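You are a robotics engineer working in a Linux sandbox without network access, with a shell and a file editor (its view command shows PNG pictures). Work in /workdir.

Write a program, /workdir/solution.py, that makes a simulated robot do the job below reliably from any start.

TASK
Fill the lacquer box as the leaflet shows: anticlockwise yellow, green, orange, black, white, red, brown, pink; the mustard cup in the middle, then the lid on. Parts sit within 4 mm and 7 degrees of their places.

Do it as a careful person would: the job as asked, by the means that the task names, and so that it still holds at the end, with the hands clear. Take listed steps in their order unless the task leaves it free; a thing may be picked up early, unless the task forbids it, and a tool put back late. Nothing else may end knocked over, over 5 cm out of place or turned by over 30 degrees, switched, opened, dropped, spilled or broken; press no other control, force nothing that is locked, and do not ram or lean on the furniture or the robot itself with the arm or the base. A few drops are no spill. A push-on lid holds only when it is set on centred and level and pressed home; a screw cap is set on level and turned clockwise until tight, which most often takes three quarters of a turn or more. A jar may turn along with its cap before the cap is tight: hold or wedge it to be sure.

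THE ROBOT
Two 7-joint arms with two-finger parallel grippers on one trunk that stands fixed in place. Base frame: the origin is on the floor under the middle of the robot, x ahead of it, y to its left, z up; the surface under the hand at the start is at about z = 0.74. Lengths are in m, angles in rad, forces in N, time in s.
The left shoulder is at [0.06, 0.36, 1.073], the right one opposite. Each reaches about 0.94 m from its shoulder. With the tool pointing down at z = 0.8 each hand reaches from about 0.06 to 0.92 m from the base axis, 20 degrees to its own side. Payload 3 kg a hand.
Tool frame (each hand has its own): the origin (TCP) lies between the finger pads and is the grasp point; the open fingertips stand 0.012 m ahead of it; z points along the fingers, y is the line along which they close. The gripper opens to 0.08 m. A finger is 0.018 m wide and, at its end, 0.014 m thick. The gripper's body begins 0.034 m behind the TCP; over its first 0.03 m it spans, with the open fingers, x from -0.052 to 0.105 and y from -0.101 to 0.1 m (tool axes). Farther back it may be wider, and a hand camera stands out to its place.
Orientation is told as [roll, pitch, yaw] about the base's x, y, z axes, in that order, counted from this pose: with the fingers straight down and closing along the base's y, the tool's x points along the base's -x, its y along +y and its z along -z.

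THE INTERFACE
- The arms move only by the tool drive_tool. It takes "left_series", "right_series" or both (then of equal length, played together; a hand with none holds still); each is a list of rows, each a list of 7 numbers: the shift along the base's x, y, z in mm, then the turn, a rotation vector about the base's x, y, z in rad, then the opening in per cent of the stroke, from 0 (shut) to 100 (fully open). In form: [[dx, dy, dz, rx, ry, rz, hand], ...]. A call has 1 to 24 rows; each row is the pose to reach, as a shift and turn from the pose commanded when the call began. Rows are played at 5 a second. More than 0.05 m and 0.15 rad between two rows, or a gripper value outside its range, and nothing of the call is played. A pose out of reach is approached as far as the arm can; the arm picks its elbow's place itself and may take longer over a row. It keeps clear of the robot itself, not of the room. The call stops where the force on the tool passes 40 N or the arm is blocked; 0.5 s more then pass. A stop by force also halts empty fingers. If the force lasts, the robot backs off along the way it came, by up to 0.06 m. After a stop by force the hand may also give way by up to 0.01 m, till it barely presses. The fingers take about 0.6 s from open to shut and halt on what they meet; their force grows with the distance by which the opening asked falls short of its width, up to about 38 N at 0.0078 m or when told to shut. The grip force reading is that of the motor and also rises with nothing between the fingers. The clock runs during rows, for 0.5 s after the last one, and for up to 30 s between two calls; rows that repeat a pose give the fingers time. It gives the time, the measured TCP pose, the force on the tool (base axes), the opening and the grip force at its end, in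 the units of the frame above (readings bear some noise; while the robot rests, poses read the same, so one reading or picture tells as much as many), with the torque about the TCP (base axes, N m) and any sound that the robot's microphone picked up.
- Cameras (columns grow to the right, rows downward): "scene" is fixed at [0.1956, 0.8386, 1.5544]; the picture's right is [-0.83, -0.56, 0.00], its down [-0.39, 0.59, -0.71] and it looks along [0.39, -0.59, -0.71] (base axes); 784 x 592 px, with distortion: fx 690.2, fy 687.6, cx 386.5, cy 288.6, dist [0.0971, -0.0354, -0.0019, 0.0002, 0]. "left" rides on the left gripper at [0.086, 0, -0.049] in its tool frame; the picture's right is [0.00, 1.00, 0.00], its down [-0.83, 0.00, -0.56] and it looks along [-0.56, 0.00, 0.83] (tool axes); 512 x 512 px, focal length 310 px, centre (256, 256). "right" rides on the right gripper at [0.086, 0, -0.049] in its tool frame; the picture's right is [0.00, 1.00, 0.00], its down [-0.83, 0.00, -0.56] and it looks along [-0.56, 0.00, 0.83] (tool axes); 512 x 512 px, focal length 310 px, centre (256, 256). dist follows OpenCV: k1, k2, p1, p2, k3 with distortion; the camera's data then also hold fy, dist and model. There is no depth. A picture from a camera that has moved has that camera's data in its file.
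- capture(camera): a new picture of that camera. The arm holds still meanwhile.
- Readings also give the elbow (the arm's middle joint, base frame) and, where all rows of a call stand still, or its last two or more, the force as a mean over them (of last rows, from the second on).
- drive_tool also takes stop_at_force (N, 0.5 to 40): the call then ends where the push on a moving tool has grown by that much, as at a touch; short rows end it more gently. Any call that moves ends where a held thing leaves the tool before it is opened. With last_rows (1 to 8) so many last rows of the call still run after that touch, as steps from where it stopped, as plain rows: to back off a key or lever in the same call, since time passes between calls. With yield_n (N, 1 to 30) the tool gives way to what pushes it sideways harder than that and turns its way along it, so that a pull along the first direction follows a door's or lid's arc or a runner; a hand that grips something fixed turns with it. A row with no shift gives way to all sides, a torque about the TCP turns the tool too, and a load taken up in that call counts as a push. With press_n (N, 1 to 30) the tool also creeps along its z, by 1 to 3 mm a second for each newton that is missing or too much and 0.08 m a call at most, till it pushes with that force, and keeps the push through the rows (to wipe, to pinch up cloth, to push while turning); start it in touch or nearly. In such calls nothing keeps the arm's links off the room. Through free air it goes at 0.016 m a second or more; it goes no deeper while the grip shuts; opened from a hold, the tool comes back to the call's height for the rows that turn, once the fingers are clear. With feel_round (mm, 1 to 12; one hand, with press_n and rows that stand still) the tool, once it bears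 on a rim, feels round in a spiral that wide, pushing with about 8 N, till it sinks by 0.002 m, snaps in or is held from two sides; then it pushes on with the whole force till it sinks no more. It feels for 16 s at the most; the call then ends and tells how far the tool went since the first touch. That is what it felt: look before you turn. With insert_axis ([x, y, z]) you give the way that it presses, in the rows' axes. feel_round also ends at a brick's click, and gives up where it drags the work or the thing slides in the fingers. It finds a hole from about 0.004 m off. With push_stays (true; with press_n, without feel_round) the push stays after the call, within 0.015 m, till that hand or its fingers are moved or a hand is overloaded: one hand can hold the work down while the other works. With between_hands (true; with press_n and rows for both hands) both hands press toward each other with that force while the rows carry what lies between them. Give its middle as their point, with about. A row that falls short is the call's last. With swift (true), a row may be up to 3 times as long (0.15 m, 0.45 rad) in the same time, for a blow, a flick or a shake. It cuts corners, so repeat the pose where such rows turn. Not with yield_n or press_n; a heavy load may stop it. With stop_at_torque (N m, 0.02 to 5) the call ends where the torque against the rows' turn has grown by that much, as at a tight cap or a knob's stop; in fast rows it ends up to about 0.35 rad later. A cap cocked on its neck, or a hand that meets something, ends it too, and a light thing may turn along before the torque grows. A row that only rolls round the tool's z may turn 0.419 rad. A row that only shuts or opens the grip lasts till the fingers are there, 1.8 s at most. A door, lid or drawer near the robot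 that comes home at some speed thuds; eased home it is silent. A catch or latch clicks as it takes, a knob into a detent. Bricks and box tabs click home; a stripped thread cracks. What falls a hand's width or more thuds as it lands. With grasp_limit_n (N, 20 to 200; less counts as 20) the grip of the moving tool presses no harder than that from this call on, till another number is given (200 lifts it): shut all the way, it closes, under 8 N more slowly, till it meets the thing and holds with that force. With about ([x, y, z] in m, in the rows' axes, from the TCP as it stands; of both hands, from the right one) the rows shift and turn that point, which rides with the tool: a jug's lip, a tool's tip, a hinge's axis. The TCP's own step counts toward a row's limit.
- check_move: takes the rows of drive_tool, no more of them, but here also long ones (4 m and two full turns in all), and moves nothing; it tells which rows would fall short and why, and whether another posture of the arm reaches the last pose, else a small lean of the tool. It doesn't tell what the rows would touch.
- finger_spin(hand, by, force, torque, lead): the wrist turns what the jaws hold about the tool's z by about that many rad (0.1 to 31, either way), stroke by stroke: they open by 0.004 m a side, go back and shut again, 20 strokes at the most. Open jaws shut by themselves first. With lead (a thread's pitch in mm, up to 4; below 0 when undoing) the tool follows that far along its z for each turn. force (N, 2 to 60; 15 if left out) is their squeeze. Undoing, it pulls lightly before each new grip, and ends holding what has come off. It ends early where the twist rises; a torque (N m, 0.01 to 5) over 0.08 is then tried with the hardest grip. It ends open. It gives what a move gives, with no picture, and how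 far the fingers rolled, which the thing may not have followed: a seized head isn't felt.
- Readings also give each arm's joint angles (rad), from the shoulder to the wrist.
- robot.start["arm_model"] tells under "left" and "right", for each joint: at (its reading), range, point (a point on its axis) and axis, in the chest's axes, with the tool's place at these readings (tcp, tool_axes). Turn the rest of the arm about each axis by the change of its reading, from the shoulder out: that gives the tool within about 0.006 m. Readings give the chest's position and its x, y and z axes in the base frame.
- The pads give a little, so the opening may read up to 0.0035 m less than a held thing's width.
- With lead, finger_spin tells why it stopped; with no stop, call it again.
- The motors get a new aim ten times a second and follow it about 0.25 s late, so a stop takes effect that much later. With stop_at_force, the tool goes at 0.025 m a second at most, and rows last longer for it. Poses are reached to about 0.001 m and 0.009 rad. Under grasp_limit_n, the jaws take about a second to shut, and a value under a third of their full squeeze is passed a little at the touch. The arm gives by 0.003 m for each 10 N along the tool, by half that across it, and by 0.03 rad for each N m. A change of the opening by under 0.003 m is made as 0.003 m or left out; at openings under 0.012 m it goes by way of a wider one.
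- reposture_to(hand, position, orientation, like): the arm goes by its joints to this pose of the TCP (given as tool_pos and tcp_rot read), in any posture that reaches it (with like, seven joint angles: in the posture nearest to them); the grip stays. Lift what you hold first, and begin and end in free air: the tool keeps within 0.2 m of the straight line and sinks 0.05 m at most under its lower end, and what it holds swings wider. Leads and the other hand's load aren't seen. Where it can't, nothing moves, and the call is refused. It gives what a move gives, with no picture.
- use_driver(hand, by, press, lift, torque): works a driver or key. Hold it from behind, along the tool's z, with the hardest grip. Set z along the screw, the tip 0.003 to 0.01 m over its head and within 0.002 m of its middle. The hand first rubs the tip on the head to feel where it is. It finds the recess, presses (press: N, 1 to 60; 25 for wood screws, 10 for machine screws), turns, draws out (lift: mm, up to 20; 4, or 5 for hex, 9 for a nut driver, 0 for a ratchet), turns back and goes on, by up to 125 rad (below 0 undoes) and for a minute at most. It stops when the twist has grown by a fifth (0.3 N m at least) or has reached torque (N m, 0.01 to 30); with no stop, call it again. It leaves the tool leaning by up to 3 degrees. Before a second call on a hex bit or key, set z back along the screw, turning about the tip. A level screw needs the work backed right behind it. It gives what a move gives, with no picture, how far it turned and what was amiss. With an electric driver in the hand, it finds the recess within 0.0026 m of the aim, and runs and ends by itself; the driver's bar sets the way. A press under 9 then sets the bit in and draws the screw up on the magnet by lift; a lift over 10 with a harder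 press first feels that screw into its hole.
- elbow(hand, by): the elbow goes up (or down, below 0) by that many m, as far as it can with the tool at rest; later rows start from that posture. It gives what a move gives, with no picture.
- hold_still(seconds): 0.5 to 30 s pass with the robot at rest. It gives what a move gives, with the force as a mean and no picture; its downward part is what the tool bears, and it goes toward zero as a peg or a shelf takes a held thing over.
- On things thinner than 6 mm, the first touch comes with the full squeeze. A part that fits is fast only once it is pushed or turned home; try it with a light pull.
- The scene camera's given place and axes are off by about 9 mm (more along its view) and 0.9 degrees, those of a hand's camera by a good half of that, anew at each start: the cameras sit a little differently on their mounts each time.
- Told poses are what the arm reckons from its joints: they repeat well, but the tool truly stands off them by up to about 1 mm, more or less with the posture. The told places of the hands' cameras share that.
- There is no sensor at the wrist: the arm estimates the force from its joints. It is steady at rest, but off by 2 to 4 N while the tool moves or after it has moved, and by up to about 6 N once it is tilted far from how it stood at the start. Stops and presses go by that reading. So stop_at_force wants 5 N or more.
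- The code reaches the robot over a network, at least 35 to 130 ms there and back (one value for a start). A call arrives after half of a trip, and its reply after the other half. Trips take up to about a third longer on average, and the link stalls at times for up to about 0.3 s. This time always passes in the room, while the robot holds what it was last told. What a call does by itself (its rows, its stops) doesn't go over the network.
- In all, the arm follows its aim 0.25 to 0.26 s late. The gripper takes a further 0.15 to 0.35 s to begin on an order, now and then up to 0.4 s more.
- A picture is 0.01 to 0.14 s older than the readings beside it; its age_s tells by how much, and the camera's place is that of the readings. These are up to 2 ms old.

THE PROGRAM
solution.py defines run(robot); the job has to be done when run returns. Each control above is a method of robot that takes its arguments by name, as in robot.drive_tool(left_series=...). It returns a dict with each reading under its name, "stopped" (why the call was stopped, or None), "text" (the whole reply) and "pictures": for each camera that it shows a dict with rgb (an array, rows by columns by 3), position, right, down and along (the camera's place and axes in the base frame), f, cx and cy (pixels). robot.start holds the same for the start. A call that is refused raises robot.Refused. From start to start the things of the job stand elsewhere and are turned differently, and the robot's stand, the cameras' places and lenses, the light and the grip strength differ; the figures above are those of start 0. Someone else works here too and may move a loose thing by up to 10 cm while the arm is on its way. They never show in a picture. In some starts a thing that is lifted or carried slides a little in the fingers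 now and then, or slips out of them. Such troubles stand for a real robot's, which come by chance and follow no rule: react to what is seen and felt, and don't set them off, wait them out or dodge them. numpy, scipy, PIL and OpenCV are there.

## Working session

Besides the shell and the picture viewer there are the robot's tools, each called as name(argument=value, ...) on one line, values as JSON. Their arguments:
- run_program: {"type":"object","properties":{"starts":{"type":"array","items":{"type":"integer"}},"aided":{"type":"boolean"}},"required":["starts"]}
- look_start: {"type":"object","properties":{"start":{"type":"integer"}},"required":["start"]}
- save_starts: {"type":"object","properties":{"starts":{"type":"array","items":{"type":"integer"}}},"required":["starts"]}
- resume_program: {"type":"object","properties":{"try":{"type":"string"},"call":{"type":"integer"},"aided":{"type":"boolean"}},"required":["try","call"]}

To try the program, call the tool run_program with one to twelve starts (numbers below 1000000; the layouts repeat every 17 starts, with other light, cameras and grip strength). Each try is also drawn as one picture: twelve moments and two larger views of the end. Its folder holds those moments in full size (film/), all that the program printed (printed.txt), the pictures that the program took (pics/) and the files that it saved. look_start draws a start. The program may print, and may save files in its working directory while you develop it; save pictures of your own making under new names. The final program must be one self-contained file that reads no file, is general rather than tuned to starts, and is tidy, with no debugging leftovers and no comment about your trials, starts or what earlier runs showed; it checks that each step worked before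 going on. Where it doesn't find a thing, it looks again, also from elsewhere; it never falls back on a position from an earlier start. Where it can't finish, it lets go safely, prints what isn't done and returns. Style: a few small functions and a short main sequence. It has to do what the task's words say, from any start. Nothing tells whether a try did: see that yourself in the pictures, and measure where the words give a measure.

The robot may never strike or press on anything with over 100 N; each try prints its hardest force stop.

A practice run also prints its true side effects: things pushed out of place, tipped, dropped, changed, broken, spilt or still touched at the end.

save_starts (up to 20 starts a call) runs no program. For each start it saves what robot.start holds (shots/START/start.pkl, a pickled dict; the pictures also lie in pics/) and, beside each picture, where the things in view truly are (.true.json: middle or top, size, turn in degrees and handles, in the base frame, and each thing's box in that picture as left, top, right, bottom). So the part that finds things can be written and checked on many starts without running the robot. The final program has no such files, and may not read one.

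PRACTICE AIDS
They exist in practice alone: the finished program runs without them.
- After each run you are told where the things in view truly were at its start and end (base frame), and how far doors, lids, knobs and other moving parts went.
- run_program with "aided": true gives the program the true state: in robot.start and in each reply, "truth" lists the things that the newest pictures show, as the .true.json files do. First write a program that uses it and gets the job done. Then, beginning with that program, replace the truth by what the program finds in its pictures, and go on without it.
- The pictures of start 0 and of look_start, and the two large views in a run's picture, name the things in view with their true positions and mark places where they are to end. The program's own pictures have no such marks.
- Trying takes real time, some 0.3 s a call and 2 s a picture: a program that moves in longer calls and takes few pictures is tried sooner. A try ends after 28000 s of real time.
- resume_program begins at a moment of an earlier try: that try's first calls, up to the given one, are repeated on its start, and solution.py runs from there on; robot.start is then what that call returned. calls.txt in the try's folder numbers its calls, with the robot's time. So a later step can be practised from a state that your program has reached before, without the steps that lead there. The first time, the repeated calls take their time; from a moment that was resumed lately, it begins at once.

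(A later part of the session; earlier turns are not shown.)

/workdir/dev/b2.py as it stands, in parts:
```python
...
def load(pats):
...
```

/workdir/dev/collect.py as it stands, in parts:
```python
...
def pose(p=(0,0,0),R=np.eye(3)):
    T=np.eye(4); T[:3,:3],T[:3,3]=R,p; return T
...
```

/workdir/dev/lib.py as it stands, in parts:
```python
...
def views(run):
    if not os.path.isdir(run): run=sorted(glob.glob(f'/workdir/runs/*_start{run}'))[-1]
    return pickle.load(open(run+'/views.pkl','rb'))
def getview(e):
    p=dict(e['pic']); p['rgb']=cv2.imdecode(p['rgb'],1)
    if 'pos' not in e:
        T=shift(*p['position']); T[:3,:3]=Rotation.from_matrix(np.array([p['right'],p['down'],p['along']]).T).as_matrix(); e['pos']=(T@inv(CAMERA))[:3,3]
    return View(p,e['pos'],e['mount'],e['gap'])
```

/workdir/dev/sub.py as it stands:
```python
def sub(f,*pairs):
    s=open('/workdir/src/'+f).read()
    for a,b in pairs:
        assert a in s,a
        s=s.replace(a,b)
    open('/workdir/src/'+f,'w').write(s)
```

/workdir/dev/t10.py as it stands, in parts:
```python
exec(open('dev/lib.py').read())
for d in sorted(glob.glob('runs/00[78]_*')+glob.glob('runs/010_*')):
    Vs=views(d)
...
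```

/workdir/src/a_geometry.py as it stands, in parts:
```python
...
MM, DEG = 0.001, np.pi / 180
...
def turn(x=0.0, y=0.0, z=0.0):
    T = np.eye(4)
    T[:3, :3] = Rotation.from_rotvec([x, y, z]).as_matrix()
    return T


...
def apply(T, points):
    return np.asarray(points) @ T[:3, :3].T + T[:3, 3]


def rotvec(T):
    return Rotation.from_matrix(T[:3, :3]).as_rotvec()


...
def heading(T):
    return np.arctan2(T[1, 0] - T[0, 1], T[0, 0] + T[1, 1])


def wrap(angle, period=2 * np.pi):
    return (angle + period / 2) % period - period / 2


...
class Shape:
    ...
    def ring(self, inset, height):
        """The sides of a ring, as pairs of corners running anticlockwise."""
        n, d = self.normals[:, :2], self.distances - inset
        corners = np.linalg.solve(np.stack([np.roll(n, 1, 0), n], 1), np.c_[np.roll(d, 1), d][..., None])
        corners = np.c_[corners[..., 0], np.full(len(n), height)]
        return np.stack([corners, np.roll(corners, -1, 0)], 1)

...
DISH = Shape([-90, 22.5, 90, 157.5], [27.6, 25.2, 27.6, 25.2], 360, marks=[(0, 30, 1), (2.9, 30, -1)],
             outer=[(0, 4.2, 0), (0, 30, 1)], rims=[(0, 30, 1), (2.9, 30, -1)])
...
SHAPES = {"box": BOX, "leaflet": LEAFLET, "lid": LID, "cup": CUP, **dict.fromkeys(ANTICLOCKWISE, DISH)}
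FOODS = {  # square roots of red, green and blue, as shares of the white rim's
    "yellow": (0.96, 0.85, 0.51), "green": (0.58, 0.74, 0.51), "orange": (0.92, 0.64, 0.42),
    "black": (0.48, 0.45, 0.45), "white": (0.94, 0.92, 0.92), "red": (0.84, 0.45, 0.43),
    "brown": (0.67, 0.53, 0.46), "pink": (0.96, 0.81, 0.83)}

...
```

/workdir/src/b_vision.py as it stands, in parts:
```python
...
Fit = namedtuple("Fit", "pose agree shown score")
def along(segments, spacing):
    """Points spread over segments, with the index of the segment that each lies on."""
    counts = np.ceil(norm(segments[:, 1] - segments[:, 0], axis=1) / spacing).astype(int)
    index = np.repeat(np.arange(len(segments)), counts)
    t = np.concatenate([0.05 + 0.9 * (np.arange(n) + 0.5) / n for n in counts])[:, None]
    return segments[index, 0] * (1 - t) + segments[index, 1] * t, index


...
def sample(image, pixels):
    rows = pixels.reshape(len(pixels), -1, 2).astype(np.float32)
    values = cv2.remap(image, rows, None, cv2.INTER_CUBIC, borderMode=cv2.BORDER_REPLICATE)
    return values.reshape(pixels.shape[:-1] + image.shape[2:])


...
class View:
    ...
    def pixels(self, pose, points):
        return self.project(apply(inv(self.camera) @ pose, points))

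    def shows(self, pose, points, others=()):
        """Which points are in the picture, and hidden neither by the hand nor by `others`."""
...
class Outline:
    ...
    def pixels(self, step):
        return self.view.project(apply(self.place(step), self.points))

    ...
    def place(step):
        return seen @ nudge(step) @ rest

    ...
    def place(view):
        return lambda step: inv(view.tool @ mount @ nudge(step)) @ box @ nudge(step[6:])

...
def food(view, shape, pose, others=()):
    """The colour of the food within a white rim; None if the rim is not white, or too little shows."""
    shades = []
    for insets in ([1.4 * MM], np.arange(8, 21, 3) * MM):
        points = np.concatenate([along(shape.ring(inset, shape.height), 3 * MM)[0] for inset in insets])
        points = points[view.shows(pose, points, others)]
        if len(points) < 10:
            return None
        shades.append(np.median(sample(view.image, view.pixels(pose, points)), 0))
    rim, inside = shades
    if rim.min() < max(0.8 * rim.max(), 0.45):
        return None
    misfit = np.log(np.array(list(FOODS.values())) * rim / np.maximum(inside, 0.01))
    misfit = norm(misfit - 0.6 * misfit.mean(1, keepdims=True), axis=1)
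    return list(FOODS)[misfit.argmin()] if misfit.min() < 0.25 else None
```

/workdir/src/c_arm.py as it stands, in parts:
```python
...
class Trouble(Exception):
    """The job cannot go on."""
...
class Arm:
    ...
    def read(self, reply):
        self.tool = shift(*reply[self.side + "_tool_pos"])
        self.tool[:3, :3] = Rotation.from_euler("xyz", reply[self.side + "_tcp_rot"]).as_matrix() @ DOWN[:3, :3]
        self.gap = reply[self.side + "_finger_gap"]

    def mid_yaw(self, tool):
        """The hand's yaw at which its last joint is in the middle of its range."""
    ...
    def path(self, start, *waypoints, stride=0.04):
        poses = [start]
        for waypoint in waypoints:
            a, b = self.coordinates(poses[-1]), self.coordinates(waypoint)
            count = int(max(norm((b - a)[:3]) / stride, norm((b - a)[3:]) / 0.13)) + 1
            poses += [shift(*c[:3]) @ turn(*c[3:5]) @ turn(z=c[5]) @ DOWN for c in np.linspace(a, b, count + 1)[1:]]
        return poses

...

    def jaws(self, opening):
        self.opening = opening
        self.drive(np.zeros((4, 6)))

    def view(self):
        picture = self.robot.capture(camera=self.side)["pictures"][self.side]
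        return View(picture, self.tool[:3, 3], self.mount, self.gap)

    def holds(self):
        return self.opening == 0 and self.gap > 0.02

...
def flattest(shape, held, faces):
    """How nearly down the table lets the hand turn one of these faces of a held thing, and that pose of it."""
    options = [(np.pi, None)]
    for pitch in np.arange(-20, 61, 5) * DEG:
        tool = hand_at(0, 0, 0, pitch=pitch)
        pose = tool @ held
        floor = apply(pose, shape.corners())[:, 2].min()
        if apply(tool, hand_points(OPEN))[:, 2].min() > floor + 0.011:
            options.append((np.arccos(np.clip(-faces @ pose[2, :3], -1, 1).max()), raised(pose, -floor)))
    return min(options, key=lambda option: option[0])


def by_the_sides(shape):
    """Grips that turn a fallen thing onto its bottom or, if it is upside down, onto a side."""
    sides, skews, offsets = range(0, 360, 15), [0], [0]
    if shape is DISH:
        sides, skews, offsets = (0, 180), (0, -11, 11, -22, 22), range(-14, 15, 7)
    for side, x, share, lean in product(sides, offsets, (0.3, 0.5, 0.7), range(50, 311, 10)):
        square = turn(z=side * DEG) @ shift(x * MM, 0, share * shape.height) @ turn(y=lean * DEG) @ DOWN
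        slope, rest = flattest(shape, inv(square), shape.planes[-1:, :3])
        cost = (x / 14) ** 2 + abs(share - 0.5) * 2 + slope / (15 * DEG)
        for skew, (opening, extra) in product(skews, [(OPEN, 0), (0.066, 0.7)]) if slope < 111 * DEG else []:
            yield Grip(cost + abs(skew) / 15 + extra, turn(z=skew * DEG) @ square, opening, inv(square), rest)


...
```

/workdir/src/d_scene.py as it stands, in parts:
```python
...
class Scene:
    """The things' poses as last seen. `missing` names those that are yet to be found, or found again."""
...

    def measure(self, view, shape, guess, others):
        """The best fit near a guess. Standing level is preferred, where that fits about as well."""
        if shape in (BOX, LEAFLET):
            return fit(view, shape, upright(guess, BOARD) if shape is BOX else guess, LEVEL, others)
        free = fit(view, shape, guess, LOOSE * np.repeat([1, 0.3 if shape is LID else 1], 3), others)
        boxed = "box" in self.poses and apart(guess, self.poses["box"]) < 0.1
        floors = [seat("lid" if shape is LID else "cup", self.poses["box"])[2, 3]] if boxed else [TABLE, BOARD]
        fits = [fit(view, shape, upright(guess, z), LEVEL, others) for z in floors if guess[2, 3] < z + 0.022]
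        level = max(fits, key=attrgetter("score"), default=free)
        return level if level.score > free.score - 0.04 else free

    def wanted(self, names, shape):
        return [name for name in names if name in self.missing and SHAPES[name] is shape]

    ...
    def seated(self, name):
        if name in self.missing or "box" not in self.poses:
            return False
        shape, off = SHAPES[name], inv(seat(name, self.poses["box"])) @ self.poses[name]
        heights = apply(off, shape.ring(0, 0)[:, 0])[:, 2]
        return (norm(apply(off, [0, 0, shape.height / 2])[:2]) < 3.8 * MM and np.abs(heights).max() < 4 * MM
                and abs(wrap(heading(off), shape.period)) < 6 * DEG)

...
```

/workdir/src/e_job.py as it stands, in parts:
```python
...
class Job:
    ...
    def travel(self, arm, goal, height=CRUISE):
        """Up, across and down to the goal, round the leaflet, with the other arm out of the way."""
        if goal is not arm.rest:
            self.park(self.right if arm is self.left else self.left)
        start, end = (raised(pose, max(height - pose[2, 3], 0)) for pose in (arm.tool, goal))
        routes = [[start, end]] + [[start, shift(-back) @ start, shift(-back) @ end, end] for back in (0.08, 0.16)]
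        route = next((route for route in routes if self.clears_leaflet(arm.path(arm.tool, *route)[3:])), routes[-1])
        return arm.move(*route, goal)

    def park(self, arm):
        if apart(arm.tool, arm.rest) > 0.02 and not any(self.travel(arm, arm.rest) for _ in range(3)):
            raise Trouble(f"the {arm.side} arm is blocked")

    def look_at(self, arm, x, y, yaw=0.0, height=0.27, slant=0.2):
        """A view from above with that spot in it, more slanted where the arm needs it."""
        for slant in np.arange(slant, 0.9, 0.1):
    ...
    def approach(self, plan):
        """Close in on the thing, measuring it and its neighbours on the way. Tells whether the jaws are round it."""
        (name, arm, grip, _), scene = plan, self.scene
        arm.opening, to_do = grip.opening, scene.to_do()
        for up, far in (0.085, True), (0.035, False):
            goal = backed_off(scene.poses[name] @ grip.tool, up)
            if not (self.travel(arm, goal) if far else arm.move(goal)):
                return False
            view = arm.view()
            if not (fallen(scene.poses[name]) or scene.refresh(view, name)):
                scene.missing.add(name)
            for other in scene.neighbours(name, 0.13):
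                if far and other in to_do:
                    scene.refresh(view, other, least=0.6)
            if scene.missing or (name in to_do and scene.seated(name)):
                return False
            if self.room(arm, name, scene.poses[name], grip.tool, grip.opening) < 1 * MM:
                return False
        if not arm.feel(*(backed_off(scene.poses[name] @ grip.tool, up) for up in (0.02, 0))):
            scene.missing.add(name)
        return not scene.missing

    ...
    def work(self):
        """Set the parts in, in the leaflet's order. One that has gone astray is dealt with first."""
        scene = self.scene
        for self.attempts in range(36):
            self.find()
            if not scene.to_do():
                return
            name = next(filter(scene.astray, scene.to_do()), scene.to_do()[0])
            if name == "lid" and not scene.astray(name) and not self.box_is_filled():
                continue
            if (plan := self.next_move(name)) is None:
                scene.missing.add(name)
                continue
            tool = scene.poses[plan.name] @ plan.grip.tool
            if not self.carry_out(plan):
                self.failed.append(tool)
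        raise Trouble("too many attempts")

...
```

View /workdir/pics/a.png

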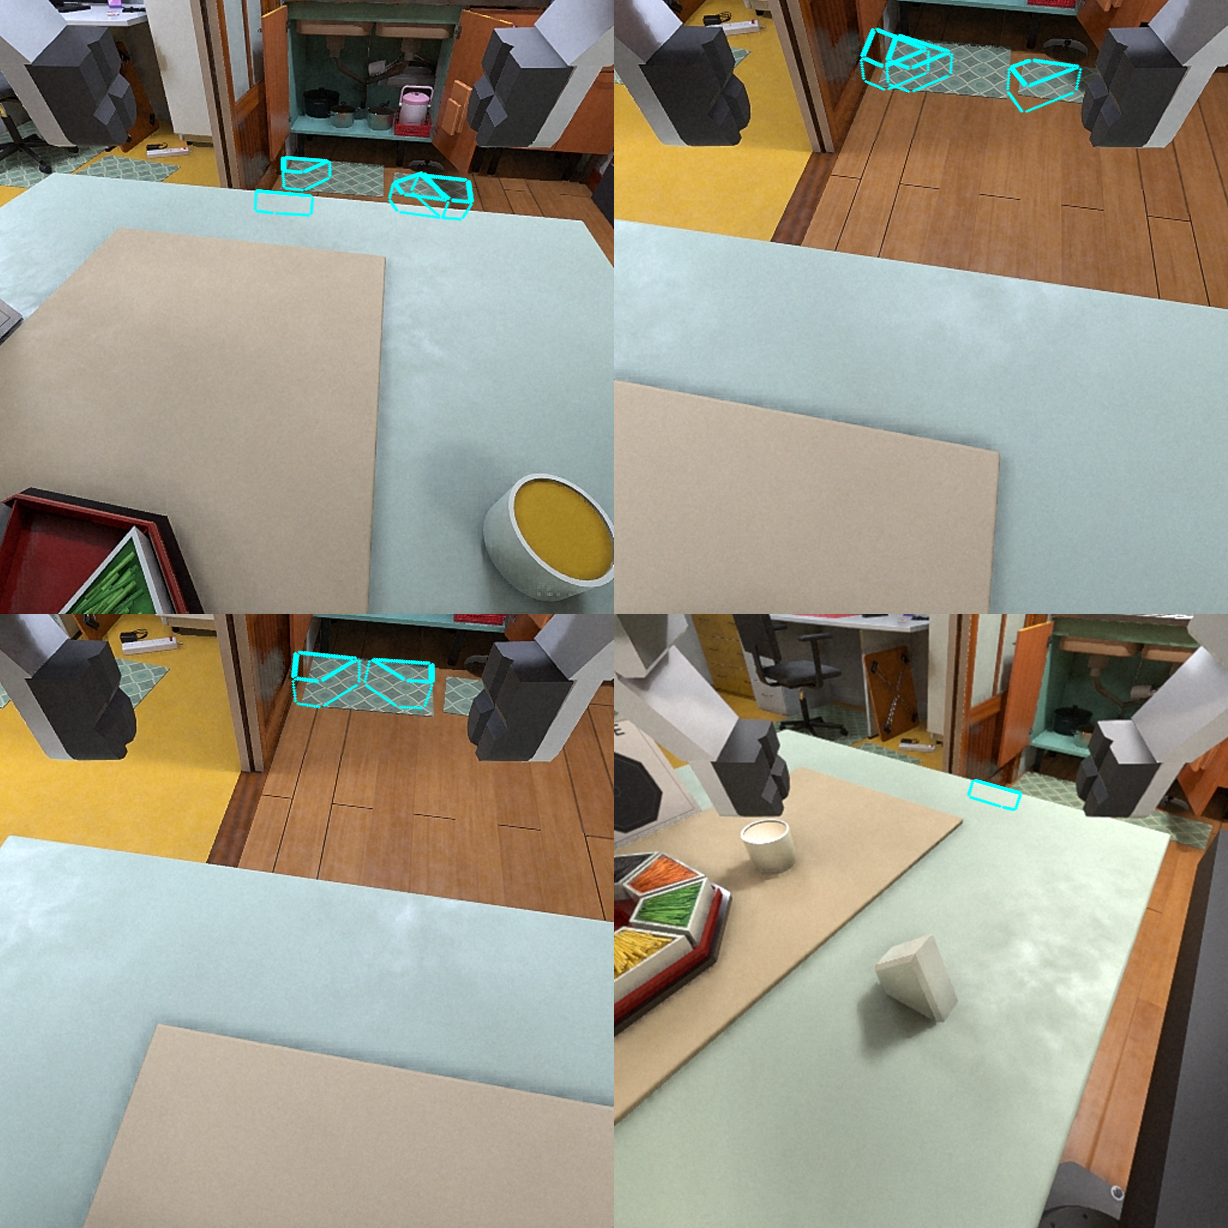

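```bash
cd /workdir; cat > dev/t16.py <<'E'
exec(open('/workdir/dev/lib.py').read())
U=[];W=[];O=[]
for d in sorted(glob.glob('runs/00[78]_*')+glob.glob('runs/01[0134]_*')):
    if not os.path.exists(d+'/views.pkl'): continue
    for k,e in enumerate(views(d)):
        v=None
        for f in e['fits']:
            if f[0]!='yellow' or (f[2] is not None and np.ndim(f[2])==1): continue
            F=Fit(*f[4])
            if not(0.62<F.agree and F.shown>0.1): continue
            c=[(n,t) for n,t in e['truth'].items() if SHAPES[n] is DISH and norm(apply(F.pose,[0,0,.015])-t['centre'])<0.011]
            if not c: continue
            n,t=c[0]
            if n!='white' and t.get('tilt',0)<150: continue
            v=v or getview(e); others=[(SHAPES[n],p) for n,p in f[3]]
            P=np.concatenate([along(DISH.ring(i,DISH.height),3*MM)[0] for i in np.arange(8,21,3)*MM]); P=P[v.shows(F.pose,P,others)]
            if len(P)<10: continue
            s=sample(v.image,v.pixels(F.pose,P)).mean(-1)
            r=(round(float(np.subtract(*np.percentile(s,[90,10]))/np.median(s)),3),round(float(s.std()),3),round(float(np.median(s)),2),len(P),food(v,DISH,F.pose,others),d[5:],k,round(norm(F.pose[:3,3]-v.camera[:3,3]),2))
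            (U if t.get('tilt',0)>150 else W).append(r)
print('upside down',len(U)); [print(r) for r in sorted(U,key=lambda r:r[1])[-10:]]
print('white',len(W)); [print(r) for r in sorted(W,key=lambda r:r[1])[:12]]
E
time python3 dev/t16.py
```

```text
upside down 25
(0.026, 0.009, 0.93, 185, 'white', '008_start1', 74, np.float64(0.37))
(0.039, 0.01, 0.69, 185, 'white', '014_start7', 58, np.float64(0.28))
(0.032, 0.011, 0.92, 185, 'white', '014_start15', 156, np.float64(0.31))
(0.044, 0.011, 0.71, 185, 'white', '014_start7', 57, np.float64(0.27))
(0.035, 0.012, 0.86, 185, 'white', '008_start1', 88, np.float64(0.39))
(0.031, 0.016, 0.84, 160, 'white', '011_start7', 147, np.float64(0.33))
(0.066, 0.018, 0.74, 185, 'white', '014_start7', 50, np.float64(0.29))
(0.063, 0.018, 0.75, 185, 'white', '014_start7', 51, np.float64(0.28))
(0.072, 0.021, 0.78, 185, 'white', '014_start7', 49, np.float64(0.27))
(0.086, 0.022, 0.69, 176, 'white', '011_start7', 121, np.float64(0.32))
white 327
(0.135, 0.038, 0.7, 14, None, '007_start8', 11, np.float64(0.28))
(0.153, 0.041, 0.66, 23, 'white', '007_start8', 28, np.float64(0.32))
(0.123, 0.046, 0.93, 185, 'white', '007_start2', 11, np.float64(0.3))
(0.152, 0.046, 0.69, 19, 'white', '007_start8', 16, np.float64(0.31))
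(0.197, 0.05, 0.67, 28, 'white', '007_start8', 23, np.float64(0.28))
(0.172, 0.059, 0.82, 168, 'white', '008_start11', 8, np.float64(0.3))
(0.18, 0.059, 0.87, 185, 'white', '008_start6', 14, np.float64(0.3))
(0.271, 0.061, 0.61, 28, 'pink', '007_start8', 13, np.float64(0.31))
(0.213, 0.062, 0.74, 151, 'white', '008_start10', 10, np.float64(0.29))
(0.194, 0.063, 0.87, 185, 'white', '010_start12', 10, np.float64(0.27))
(0.266, 0.064, 0.65, 185, 'white', '008_start9', 21, np.float64(0.22))
(0.207, 0.067, 0.79, 185, 'white', '008_start3', 10, np.float64(0.28))
real	0m18.859s
user	0m16.669s
sys	0m2.188s
```

```bash
cd /workdir; python3 - <<'E'
import sys; sys.path.insert(0,'dev')
from sub import sub
sub('b_vision.py',('''    """The colour of the food within a white rim; None if the rim is not white, or too little shows."""
    shades = []
''','''    """The colour of the food within a white rim; None if it is far off or hidden, or does not look like that."""
    shades = []
'''),('''        if len(points) < 10:
            return None
        shades.append(np.median(sample(view.image, view.pixels(pose, points)), 0))
    rim, inside = shades
    if rim.min() < max(0.8 * rim.max(), 0.45):
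        return None
''','''        if len(points) < 10 or norm((view.camera - pose)[:3, 3]) > 0.44:
            return None
        shades.append(sample(view.image, view.pixels(pose, points)))
    rim, inside = (np.median(shade, 0) for shade in shades)
    bare = shape is DISH and shades[1].std(0).max() < 0.03  # its underside; the food is cut in strips
    if bare or rim.min() < max(0.8 * rim.max(), 0.45):
        return None
'''))
sub('d_scene.py',('''    def measure(self, view, shape, guess, others):
        """The best fit near a guess. Standing level is preferred, where that fits about as well."""
''','''    def fit_near(self, view, shape, guess, others):
        """The best fit near a guess. Standing level is preferred, where that fits about as well."""
'''),('''    def wanted(self, names, shape):
''','''    def measure(self, view, shape, guess, others):
        """The same, but a dish that fits only fairly is also tried with one sharp corner in the other's place."""
        found = self.fit_near(view, shape, guess, others)
        if shape is DISH and 0.62 < found.agree < 0.9 and found.shown > 0.6:
            twins = [self.fit_near(view, shape, found.pose @ turn(z=by * DEG), others) for by in (-112.5, 112.5)]
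            return max([found] + [twin for twin in twins if twin.agree > found.agree + 0.05], key=attrgetter("score"))
        return found

    def wanted(self, names, shape):
'''))
sub('c_arm.py',('''        self.gap = reply[self.side + "_finger_gap"]
''','''        self.gap = reply[self.side + "_finger_gap"]
        self.wound_up = abs(reply[self.side + "_joint angles"][0]) > 1.6
'''),('''    def jaws(self, opening):
''','''    def unwind(self):
        """At the resting place, bring the shoulder back to the middle of its range."""
        with suppress(self.robot.Refused):
            self.read(self.robot.reposture_to(hand=self.side, position=self.rest[:3, 3].tolist(),
                                              orientation=[0, 0, 0], like=[0, -0.4, 0, 2.7, 0, 0.9, 0]))

    def jaws(self, opening):
'''),('np.arange(-20, 61, 5)','np.arange(-20, 71, 5)'),('slope < 111 * DEG','slope < 101 * DEG'))
sub('e_job.py',('''        if goal is not arm.rest:
            self.park(self.right if arm is self.left else self.left)
''','''        for other in self.left, self.right:
            if goal is not arm.rest and (other is not arm or arm.wound_up and not arm.holds()):
                self.park(other)
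'''),('''            raise Trouble(f"the {arm.side} arm is blocked")
''','''            raise Trouble(f"the {arm.side} arm is blocked")
        if arm.wound_up:
            arm.unwind()
'''),('range(36)','range(50)'),
('''            if scene.missing or (name in to_do and scene.seated(name)):
                return False
''','''            turned = norm(rotvec(inv(goal) @ scene.poses[name] @ grip.tool)) > 25 * DEG
            if scene.missing or turned or (name in to_do and scene.seated(name)):
                return False
'''))
E
sed -i 's/_wrap(Scene,.measure.,_meas)/_wrap(Scene,"measure",_meas)\n_wrap(Arm,"unwind",lambda s,r:_event("unwind "+s.side))/' dev/tail.py
cat > dev/t16.py <<'E'
exec(open('/workdir/dev/lib.py').read())
import collections
C=collections.Counter(); M=collections.defaultdict(list)
for d in sorted(glob.glob('runs/00[78]_*')+glob.glob('runs/01[0134]_*')):
    if not os.path.exists(d+'/views.pkl'): continue
    for k,e in enumerate(views(d)):
        v=None
        for f in e['fits']:
            if f[0]!='yellow' or (f[2] is not None and np.ndim(f[2])==1): continue
            F=Fit(*f[4])
            if not(0.62<F.agree and F.shown>0.1): continue
            c=[(n,t) for n,t in e['truth'].items() if SHAPES[n] is DISH and norm(apply(F.pose,[0,0,.015])-t['centre'])<0.006]
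            if not c: continue
            n,t=c[0]
            v=v or getview(e); others=[(SHAPES[n],p) for n,p in f[3]]
            got=food(v,DISH,F.pose,others)
            up=t.get('tilt',0)<45
            P=np.concatenate([along(DISH.ring(i,DISH.height),3*MM)[0] for i in np.arange(8,21,3)*MM]); P=P[v.shows(F.pose,P,others)]
            if up and len(P)>=10: M[n].append(round(float(sample(v.image,v.pixels(F.pose,P)).std(0).max()),3))
            if F.shown>0.4: C[(n if up else 'down',got if got!=n or not up else 'ok')]+=1
            if F.agree<0.9 and F.shown>0.6 and up:
                s=Scene()
                if f[2] is not None: s.poses['box']=f[2]
                G=s.measure(v,DISH,f[1],others)
                er=lambda F:(round(norm(apply(F.pose,[0,0,.015])-t['centre'])*1e3),round(wrap(heading(F.pose)/DEG-t['yaw'],360)))
                if abs(er(F)[1])>10 or abs(er(G)[1])>10: print(d[5:],k,np.round(F[1:],2),er(F),'|',np.round(G[1:],2),er(G))
print(sorted(C.items(),key=str)); print({n:sorted(m)[:4] for n,m in M.items()})
E
time python3 dev/t16.py
```

```text
008_start1 74 [0.81 0.65 0.49] (3, 1) | [0.89 0.13 0.52] (14, -113)
010_start14 11 [0.66 0.67 0.41] (3, 113) | [1.   0.13 0.94] (10, 0)
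011_start15 10 [0.86 0.8  0.59] (3, -113) | [0.98 0.8  0.84] (2, 0)
011_start15 80 [0.86 0.72 0.54] (1, 0) | [0.93 0.25 0.58] (4, -113)
011_start15 152 [0.85 0.73 0.54] (2, 0) | [0.92 0.31 0.55] (6, -107)
014_start15 10 [0.83 0.8  0.59] (2, -113) | [0.98 0.83 0.84] (2, 0)
014_start15 103 [0.74 1.   0.55] (4, -114) | [0.99 1.   0.89] (1, -1)
014_start15 104 [0.73 1.   0.58] (4, -113) | [0.97 1.   0.85] (1, -1)
[(('black', 'ok'), 164), (('black', None), 10), (('brown', 'ok'), 166), (('brown', None), 15), (('down', None), 20), (('green', 'ok'), 183), (('green', None), 26), (('orange', 'ok'), 228), (('orange', None), 22), (('pink', 'ok'), 219), (('pink', None), 30), (('red', 'ok'), 160), (('red', None), 10), (('white', 'ok'), 313), (('white', 'pink'), 4), (('white', None), 9), (('yellow', 'ok'), 206), (('yellow', None), 31)]
{'black': [0.05, 0.052, 0.057, 0.06], 'pink': [0.062, 0.063, 0.066, 0.068], 'yellow': [0.07, 0.07, 0.084, 0.085], 'green': [0.064, 0.066, 0.068, 0.069], 'red': [0.054, 0.055, 0.057, 0.073], 'brown': [0.057, 0.058, 0.059, 0.06], 'orange': [0.065, 0.065, 0.067, 0.069], 'white': [0.043, 0.048, 0.052, 0.053]}
real	2m21.243s
user	3m42.775s
sys	0m6.880s
```

```bash
cd /workdir; python3 - <<'E'
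import sys; sys.path.insert(0,'dev')
from sub import sub
sub('d_scene.py',('''            return max([found] + [twin for twin in twins if twin.agree > found.agree + 0.05], key=attrgetter("score"))
''','''            better = [twin for twin in twins if twin.agree > found.agree + 0.05 and twin.shown > 0.6]
            return max([found] + better, key=attrgetter("score"))
'''))
E
cat > dev/t17.py <<'E'
exec(open('/workdir/dev/lib.py').read())
import collections
M=collections.defaultdict(list)
for d in sorted(glob.glob('runs/00[6789]_*')+glob.glob('runs/01[01234]_*')):
    if not os.path.exists(d+'/views.pkl'): continue
    for k,e in enumerate(views(d)):
        v=None
        for f in e['fits']:
            if f[0]!='yellow' or (f[2] is not None and np.ndim(f[2])==1): continue
            F=Fit(*f[4])
            if not(0.62<F.agree and F.shown>0.1): continue
            c=[(n,t) for n,t in e['truth'].items() if SHAPES[n] is DISH and norm(apply(F.pose,[0,0,.015])-t['centre'])<0.005 and t.get('tilt',0)<45]
            if not c: continue
            n,t=c[0]
            v=v or getview(e); others=[(SHAPES[n],p) for n,p in f[3]]
            got=food(v,DISH,F.pose,others)
            if got is None: continue
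            sh=[]
            for insets in ([1.4 * MM], np.arange(8, 21, 3) * MM):
                P=np.concatenate([along(DISH.ring(i,DISH.height),3*MM)[0] for i in insets]); P=P[v.shows(F.pose,P,others)]
                sh.append(np.median(sample(v.image,v.pixels(F.pose,P)),0))
            mis=np.log(np.array(list(FOODS.values()))*sh[0]/np.maximum(sh[1],.01)); mis=norm(mis-.6*mis.mean(1,keepdims=True),axis=1)
            own=mis[list(FOODS).index(n)]; oth=np.delete(mis,list(FOODS).index(n)).min()
            M[n].append((round(oth-own,3),round(own,3),got,round(F.shown,2),len(P),d[5:],k,(sh[1]/sh[0]).round(2).tolist()))
for n,m in M.items():
    print(n,len(m),np.median([r[-1] for r in m],0))
    for r in sorted(m)[:8 if n in('white','pink') else 2]: print('  ',*r)
E
time python3 dev/t17.py
```

```text
black 164 [0.47       0.44       0.44999999]
   0.135 0.076 black 1.0 185 008_start10 48 [0.47999998927116394, 0.4399999976158142, 0.4099999964237213]
   0.161 0.063 black 1.0 185 008_start10 43 [0.47999998927116394, 0.4300000071525574, 0.4099999964237213]
pink 220 [0.95999998 0.80000001 0.81999999]
   0.072 0.082 pink 0.82 177 011_start16 69 [0.8399999737739563, 0.7300000190734863, 0.75]
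   0.073 0.028 pink 1.0 185 011_start15 262 [0.9800000190734863, 0.8399999737739563, 0.8600000143051147]
   0.074 0.05 pink 0.36 25 013_start15 20 [1.0399999618530273, 0.8600000143051147, 0.8899999856948853]
   0.081 0.037 pink 0.51 68 007_start0 40 [1.0199999809265137, 0.8500000238418579, 0.8700000047683716]
   0.083 0.029 pink 0.9 185 013_start15 80 [1.0, 0.8500000238418579, 0.8700000047683716]
   0.085 0.02 pink 1.0 185 014_start15 15 [0.9700000286102295, 0.8299999833106995, 0.8500000238418579]
   0.086 0.049 pink 0.94 185 011_start16 10 [0.8899999856948853, 0.7599999904632568, 0.7799999713897705]
   0.088 0.019 pink 1.0 185 011_start16 15 [0.9700000286102295, 0.8299999833106995, 0.8500000238418579]
yellow 206 [0.94999999 0.85000002 0.50999999]
   0.069 0.104 yellow 1.0 185 007_start8 37 [0.8299999833106995, 0.7400000095367432, 0.4300000071525574]
   0.097 0.083 yellow 1.0 185 008_start13 16 [0.8500000238418579, 0.75, 0.46000000834465027]
green 183 [0.57999998 0.73000002 0.50999999]
   0.179 0.097 green 0.39 111 013_start16 10 [0.5199999809265137, 0.6600000262260437, 0.5099999904632568]
   0.181 0.097 green 0.41 113 011_start16 10 [0.5299999713897705, 0.6700000166893005, 0.5099999904632568]
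red 165 [0.85000002 0.43000001 0.41999999]
   0.031 0.146 red 0.68 98 007_start0 32 [0.8299999833106995, 0.5199999809265137, 0.5]
   0.104 0.108 red 1.0 185 008_start6 15 [0.8299999833106995, 0.49000000953674316, 0.47999998927116394]
brown 171 [0.67000002 0.51999998 0.44999999]
   0.086 0.11 brown 0.37 38 008_start1 10 [0.5600000023841858, 0.44999998807907104, 0.4000000059604645]
   0.089 0.187 brown 0.3 18 008_start1 12 [0.5299999713897705, 0.4099999964237213, 0.3400000035762787]
orange 228 [0.94       0.64999998 0.43000001]
   0.101 0.071 orange 0.82 185 008_start6 127 [0.9399999976158142, 0.6800000071525574, 0.4699999988079071]
   0.106 0.072 orange 1.0 185 013_start15 46 [0.949999988079071, 0.6700000166893005, 0.4699999988079071]
white 322 [0.87       0.85000002 0.85000002]
   -0.028 0.206 pink 0.65 85 010_start7 17 [0.7200000286102295, 0.6899999976158142, 0.6600000262260437]
   -0.027 0.204 pink 0.64 86 011_start7 17 [0.7200000286102295, 0.6899999976158142, 0.6700000166893005]
   -0.027 0.209 pink 0.64 81 013_start7 17 [0.7200000286102295, 0.6899999976158142, 0.6600000262260437]
   -0.022 0.19 pink 0.66 90 014_start7 17 [0.7300000190734863, 0.7099999785423279, 0.6800000071525574]
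   -0.009 0.135 pink 0.25 28 007_start8 13 [0.7900000214576721, 0.7599999904632568, 0.7400000095367432]
   0.019 0.088 white 1.0 185 008_start9 27 [0.8399999737739563, 0.8100000023841858, 0.800000011920929]
   0.025 0.081 white 1.0 185 008_start13 311 [0.8500000238418579, 0.8299999833106995, 0.8100000023841858]
   0.026 0.081 white 1.0 185 008_start13 460 [0.8399999737739563, 0.8199999928474426, 0.8100000023841858]
real	1m3.306s
user	0m57.980s
sys	0m5.135s
```

```bash
cd /workdir; cat >> dev/t17.py <<'E'
pickle.dump(dict(M),open('/workdir/dev/colours.pkl','wb'))
E
python3 dev/t17.py >/dev/null; python3 - <<'E'
import pickle,numpy as np
M=pickle.load(open('/workdir/dev/colours.pkl','rb'))
names=list(M); X={n:np.array([r[-1] for r in M[n]]) for n in names}
ref=np.array([np.median(X[n],0) for n in names]); ref[names.index('white')]=[.84,.82,.815]
print(dict(zip(names,ref.round(2).tolist())))
for k in (.6,.7,.75,.8,.85):
    out=[]
    for i,n in enumerate(names):
        m=np.log(ref[None]/X[n][:,None]); m=np.linalg.norm(m-k*m.mean(2,keepdims=True),axis=2)
        out.append(f"{n} {(np.delete(m,i,1).min(1)-m[:,i]).min():.3f}/{m[:,i].max():.2f}")
    print(k,*out)
E
```

```text
{'black': [0.47, 0.44, 0.45], 'pink': [0.96, 0.8, 0.82], 'yellow': [0.95, 0.85, 0.51], 'green': [0.58, 0.73, 0.51], 'red': [0.85, 0.43, 0.42], 'brown': [0.67, 0.52, 0.45], 'orange': [0.94, 0.65, 0.43], 'white': [0.84, 0.82, 0.82]}
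0.6 black 0.134/0.09 pink 0.016/0.12 yellow 0.073/0.11 green 0.163/0.10 red -0.018/0.20 brown 0.097/0.18 orange 0.099/0.11 white 0.027/0.13
0.7 black 0.115/0.09 pink 0.027/0.09 yellow 0.098/0.08 green 0.163/0.09 red -0.017/0.18 brown 0.085/0.14 orange 0.095/0.11 white 0.041/0.10
0.75 black 0.108/0.09 pink 0.032/0.08 yellow 0.110/0.08 green 0.163/0.09 red -0.017/0.18 brown 0.067/0.11 orange 0.094/0.11 white 0.049/0.09
0.8 black 0.101/0.09 pink 0.037/0.07 yellow 0.109/0.08 green 0.160/0.09 red -0.017/0.17 brown 0.041/0.11 orange 0.089/0.11 white 0.050/0.07
0.85 black 0.093/0.09 pink 0.042/0.05 yellow 0.107/0.08 green 0.145/0.09 red -0.017/0.17 brown 0.016/0.11 orange 0.084/0.11 white 0.052/0.06
```

```bash
cd /workdir; python3 - <<'E'
import pickle,numpy as np,sys
M=pickle.load(open('/workdir/dev/colours.pkl','rb'))
names=list(M); X={n:np.array([r[-1] for r in M[n]]) for n in names}
R={'black': [0.47, 0.44, 0.44], 'pink': [0.96, 0.81, 0.83], 'yellow': [0.95, 0.85, 0.51], 'green': [0.58, 0.73, 0.51], 'red': [0.84, 0.46, 0.45], 'brown': [0.66, 0.52, 0.45], 'orange': [0.94, 0.65, 0.43], 'white': [0.86, 0.84, 0.835]}
ref=np.array([R[n] for n in names])
for k in (.7,.75,.8):
    out=[]
    for i,n in enumerate(names):
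        m=np.log(ref[None]/X[n][:,None]); m=np.linalg.norm(m-k*m.mean(2,keepdims=True),axis=2)
        out.append(f"{n} {(np.delete(m,i,1).min(1)-m[:,i]).min():.3f}/{m[:,i].max():.2f}")
    print(k,*out)
sys.path.insert(0,'dev')
from sub import sub
sub('a_geometry.py',('''    "yellow": (0.96, 0.85, 0.51), "green": (0.58, 0.74, 0.51), "orange": (0.92, 0.64, 0.42),
    "black": (0.48, 0.45, 0.45), "white": (0.94, 0.92, 0.92), "red": (0.84, 0.45, 0.43),
    "brown": (0.67, 0.53, 0.46), "pink": (0.96, 0.81, 0.83)}''','''    "yellow": (0.95, 0.85, 0.51), "green": (0.58, 0.73, 0.51), "orange": (0.94, 0.65, 0.43),
    "black": (0.47, 0.44, 0.44), "white": (0.86, 0.84, 0.835), "red": (0.84, 0.46, 0.45),
    "brown": (0.66, 0.52, 0.45), "pink": (0.96, 0.81, 0.83)}'''))
sub('b_vision.py',('misfit - 0.6 * misfit','misfit - 0.75 * misfit'))
E
grep -n "lid" runs/014_start16/log.txt | tail -12 | cut -c1-200; tail -30 runs/014_start16/calls.txt | head -12; ls runs/007_start0; grep -n "PLAN lid" runs/00[78]_*/log.txt | cut -c1-200
```

```text
0.7 black 0.122/0.07 pink 0.033/0.10 yellow 0.098/0.08 green 0.165/0.09 red 0.062/0.22 brown 0.085/0.14 orange 0.095/0.11 white 0.035/0.11
0.75 black 0.114/0.07 pink 0.039/0.09 yellow 0.110/0.08 green 0.159/0.09 red 0.061/0.21 brown 0.072/0.12 orange 0.094/0.11 white 0.036/0.10
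0.8 black 0.108/0.07 pink 0.044/0.07 yellow 0.109/0.08 green 0.155/0.09 red 0.060/0.20 brown 0.055/0.10 orange 0.089/0.11 white 0.038/0.08
8:[23 39s]  v8 discover left: ['brown', 'green', 'lid', 'orange', 'pink', 'red', 'yellow']
13:[25 44s]       found lid (618.5,477.4,749.7 y-4.5 t0.0) err(0.5,-0.6,0.7 y0.5 t0)
246:[315 636s] PLAN lid left cost 0.0 grip (0.0,0.0,70.0 y0.0 t0.0) open 0.060 hand (618.5,477.4,819.7 y-4.5 t0.0) spot False
247:[317 641s]   v121 refresh lid True q0.97 s0.83 v0.82 (618.7,477.2,749.7 y-4.5 t0.1) err(0.7,-0.7,0.7 y0.5 t0) 
248:[319 642s]   v122 refresh lid True q0.93 s0.77 v0.50 (618.3,477.6,750.0 y-4.4 t0.2) err(0.2,-0.3,1.0 y0.6 t0) 
249:[322 647s]   v123 held lid q0.88 s0.72 v0.31 gap 0.0277 change (-0.4,0.2,0.1 y0.6 t0.5) at (617.8,478.0,749.5 y-4.2 t0.5) err(-0.6,0.1,0.5 y0.8 t0)
251:[324 650s]   v124 held lid q0.84 s0.72 v0.30 gap 0.0277 change (-0.2,0.0,-0.1 y-0.0 t0.1) at (706.2,223.6,819.5 y0.1 t0.5) err(-1.0,-0.1,0.5 y0.1 t0)
254:[328 658s]   v125 refresh lid True q0.87 s0.67 v0.81 (706.9,224.1,761.8 y0.2 t0.2) err(-0.2,-0.8,0.8 y0.2 t0) 
255:[328 658s] END lid seated True (1.1,-0.0,-0.3 y0.0 t0.2)
305 616.6 s drive_tool
306 616.7 s capture
307 618.0 s drive_tool
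308 618.1 s capture
309 621.7 s drive_tool
310 623.6 s drive_tool
311 623.6 s capture
312 626.3 s drive_tool
313 626.4 s capture
314 630.3 s drive_tool
315 632.0 s drive_tool
316 633.4 s drive_tool
calls.txt
film
film.png
log.txt
pics
printed.txt
solution.py
views.pkl
runs/007_start4/log.txt:158:[208 408s] PLAN lid left cost 0.0 grip (0.0,0.0,70.0 y0.0 t0.0) open 0.060 spot False
runs/007_start8/log.txt:202:[285 621s] PLAN lid left cost 0.0 grip (0.0,0.0,70.0 y0.0 t0.0) open 0.060 spot False
runs/008_start10/log.txt:146:[201 398s] PLAN lid left cost 0.0 grip (0.0,0.0,70.0 y0.0 t0.0) open 0.060 spot False
runs/008_start11/log.txt:172:[227 440s] PLAN lid left cost 0.0 grip (0.0,0.0,70.0 y0.0 t0.0) open 0.060 spot False
runs/008_start3/log.txt:146:[207 403s] PLAN lid left cost 0.0 grip (0.0,0.0,70.0 y0.0 t0.0) open 0.060 spot False
runs/008_start5/log.txt:151:[203 390s] PLAN lid left cost 0.0 grip (0.0,0.0,70.0 y0.0 t0.0) open 0.060 spot False
runs/008_start6/log.txt:264:[349 642s] PLAN lid left cost 0.0 grip (0.0,0.0,70.0 y0.0 t0.0) open 0.060 spot False
runs/008_start9/log.txt:149:[210 427s] PLAN lid left cost 0.0 grip (0.0,0.0,70.0 y0.0 t0.0) open 0.060 spot False
```

```bash
cd /workdir; python3 - <<'E'
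exec(open('/workdir/dev/lib.py').read())
Vs=views('/workdir/runs/014_start15')
for e in Vs[::-1]:
    if 'lid' in e['truth'] and e['truth']['lid'].get('tilt'): print(e['call'],e['truth']['lid']); break
print(len(Vs))
E
tail -8 runs/014_start15/log.txt | cut -c1-200; for r in 008_start10 008_start5; do grep -n "PLAN lid" -B12 runs/$r/log.txt | cut -c1-100 | tail -4; wc -l runs/$r/calls.txt; tail -20 runs/$r/calls.txt | tr '\n' ';'; done
```

```text
603 {'name': 'lacquer lid', 'centre': [0.699, 0.368, 0.815], 'size': [0.224, 0.224, 0.078], 'yaw': -93.0, 'tilt': 15, 'foot_top_z': [0.749, 0.882]}
236
[597 1316s]   v233 refresh lid True q0.96 s0.81 v0.60 (705.7,540.0,749.5 y-0.0 t0.1) err(0.6,0.0,0.5 y-0.0 t0) 
[600 1321s]   v234 held lid q0.88 s0.71 v0.34 gap 0.0279 change (-0.9,-0.1,-0.1 y0.1 t0.4) at (705.5,539.9,749.3 y0.1 t0.5) err(0.2,-0.0,0.3 y0.1 t0)
[602 1326s]   move left False {} off (-0.4,37.6,-0.2 y-0.4 t0.2) F [2.0, -0.4, -0.1]
[602 1326s]   hover z 67
[602 1326s] DROP lid ([0.699, 0.368, 0.815], -93.0, 15) from box [-7. 93.]
[603 1326s] EVENT slip lid
[603 1326s] EVENT deliver lid
[603 1326s] END lid seated False (-0.2,107.2,53.9 y-0.4 t0.2)
143-[201 398s]   v72 refresh red True q0.98 s0.68 v0.81 (704.9,176.8,758.8 y135.3 t0.1) err(-1.1,0.8
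144-[201 398s]   v72 refresh pink True q0.98 s0.84 v0.88 (601.7,176.7,759.6 y-134.0 t0.1) err(-1.2,0
145-[201 398s]   v72 refresh cup True q1.00 s0.80 v0.85 (653.9,126.2,759.5 y136.4 t0.1) err(-2.0,1.2
146:[201 398s] PLAN lid left cost 0.0 grip (0.0,0.0,70.0 y0.0 t0.0) open 0.060 spot False
216 runs/008_start10/calls.txt
197 394.0 s drive_tool;198 395.4 s drive_tool;199 395.4 s capture;200 397.5 s drive_tool;201 397.5 s capture;202 402.2 s drive_tool;203 402.2 s capture;204 403.9 s drive_tool;205 404.0 s capture;206 407.6 s drive_tool;207 409.5 s drive_tool;208 409.6 s capture;209 412.5 s drive_tool;210 412.5 s capture;211 417.6 s drive_tool;212 419.4 s drive_tool;213 420.7 s drive_tool;214 420.8 s capture;215 424.4 s drive_tool;216 425.8 s drive_tool;148-[203 390s]   v73 refresh red True q1.00 s0.69 v0.81 (706.9,174.9,759.4 y135.1 t0.1) err(-0.1,-1.
149-[203 390s]   v73 refresh pink True q1.00 s0.87 v0.87 (604.6,175.1,759.5 y-134.9 t0.1) err(0.6,-0
150-[203 390s]   v73 refresh cup True q1.00 s0.80 v0.85 (655.3,124.7,759.7 y-44.5 t0.1) err(0.3,-0.3
151:[203 390s] PLAN lid left cost 0.0 grip (0.0,0.0,70.0 y0.0 t0.0) open 0.060 spot False
218 runs/008_start5/calls.txt
199 387.0 s drive_tool;200 388.3 s drive_tool;201 388.4 s capture;202 390.4 s drive_tool;203 390.5 s capture;204 395.3 s drive_tool;205 395.4 s capture;206 396.9 s drive_tool;207 397.0 s capture;208 400.6 s drive_tool;209 402.3 s drive_tool;210 402.4 s capture;211 405.3 s drive_tool;212 405.3 s capture;213 410.4 s drive_tool;214 412.8 s drive_tool;215 414.1 s drive_tool;216 414.2 s capture;217 417.8 s drive_tool;218 419.2 s drive_tool;
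```

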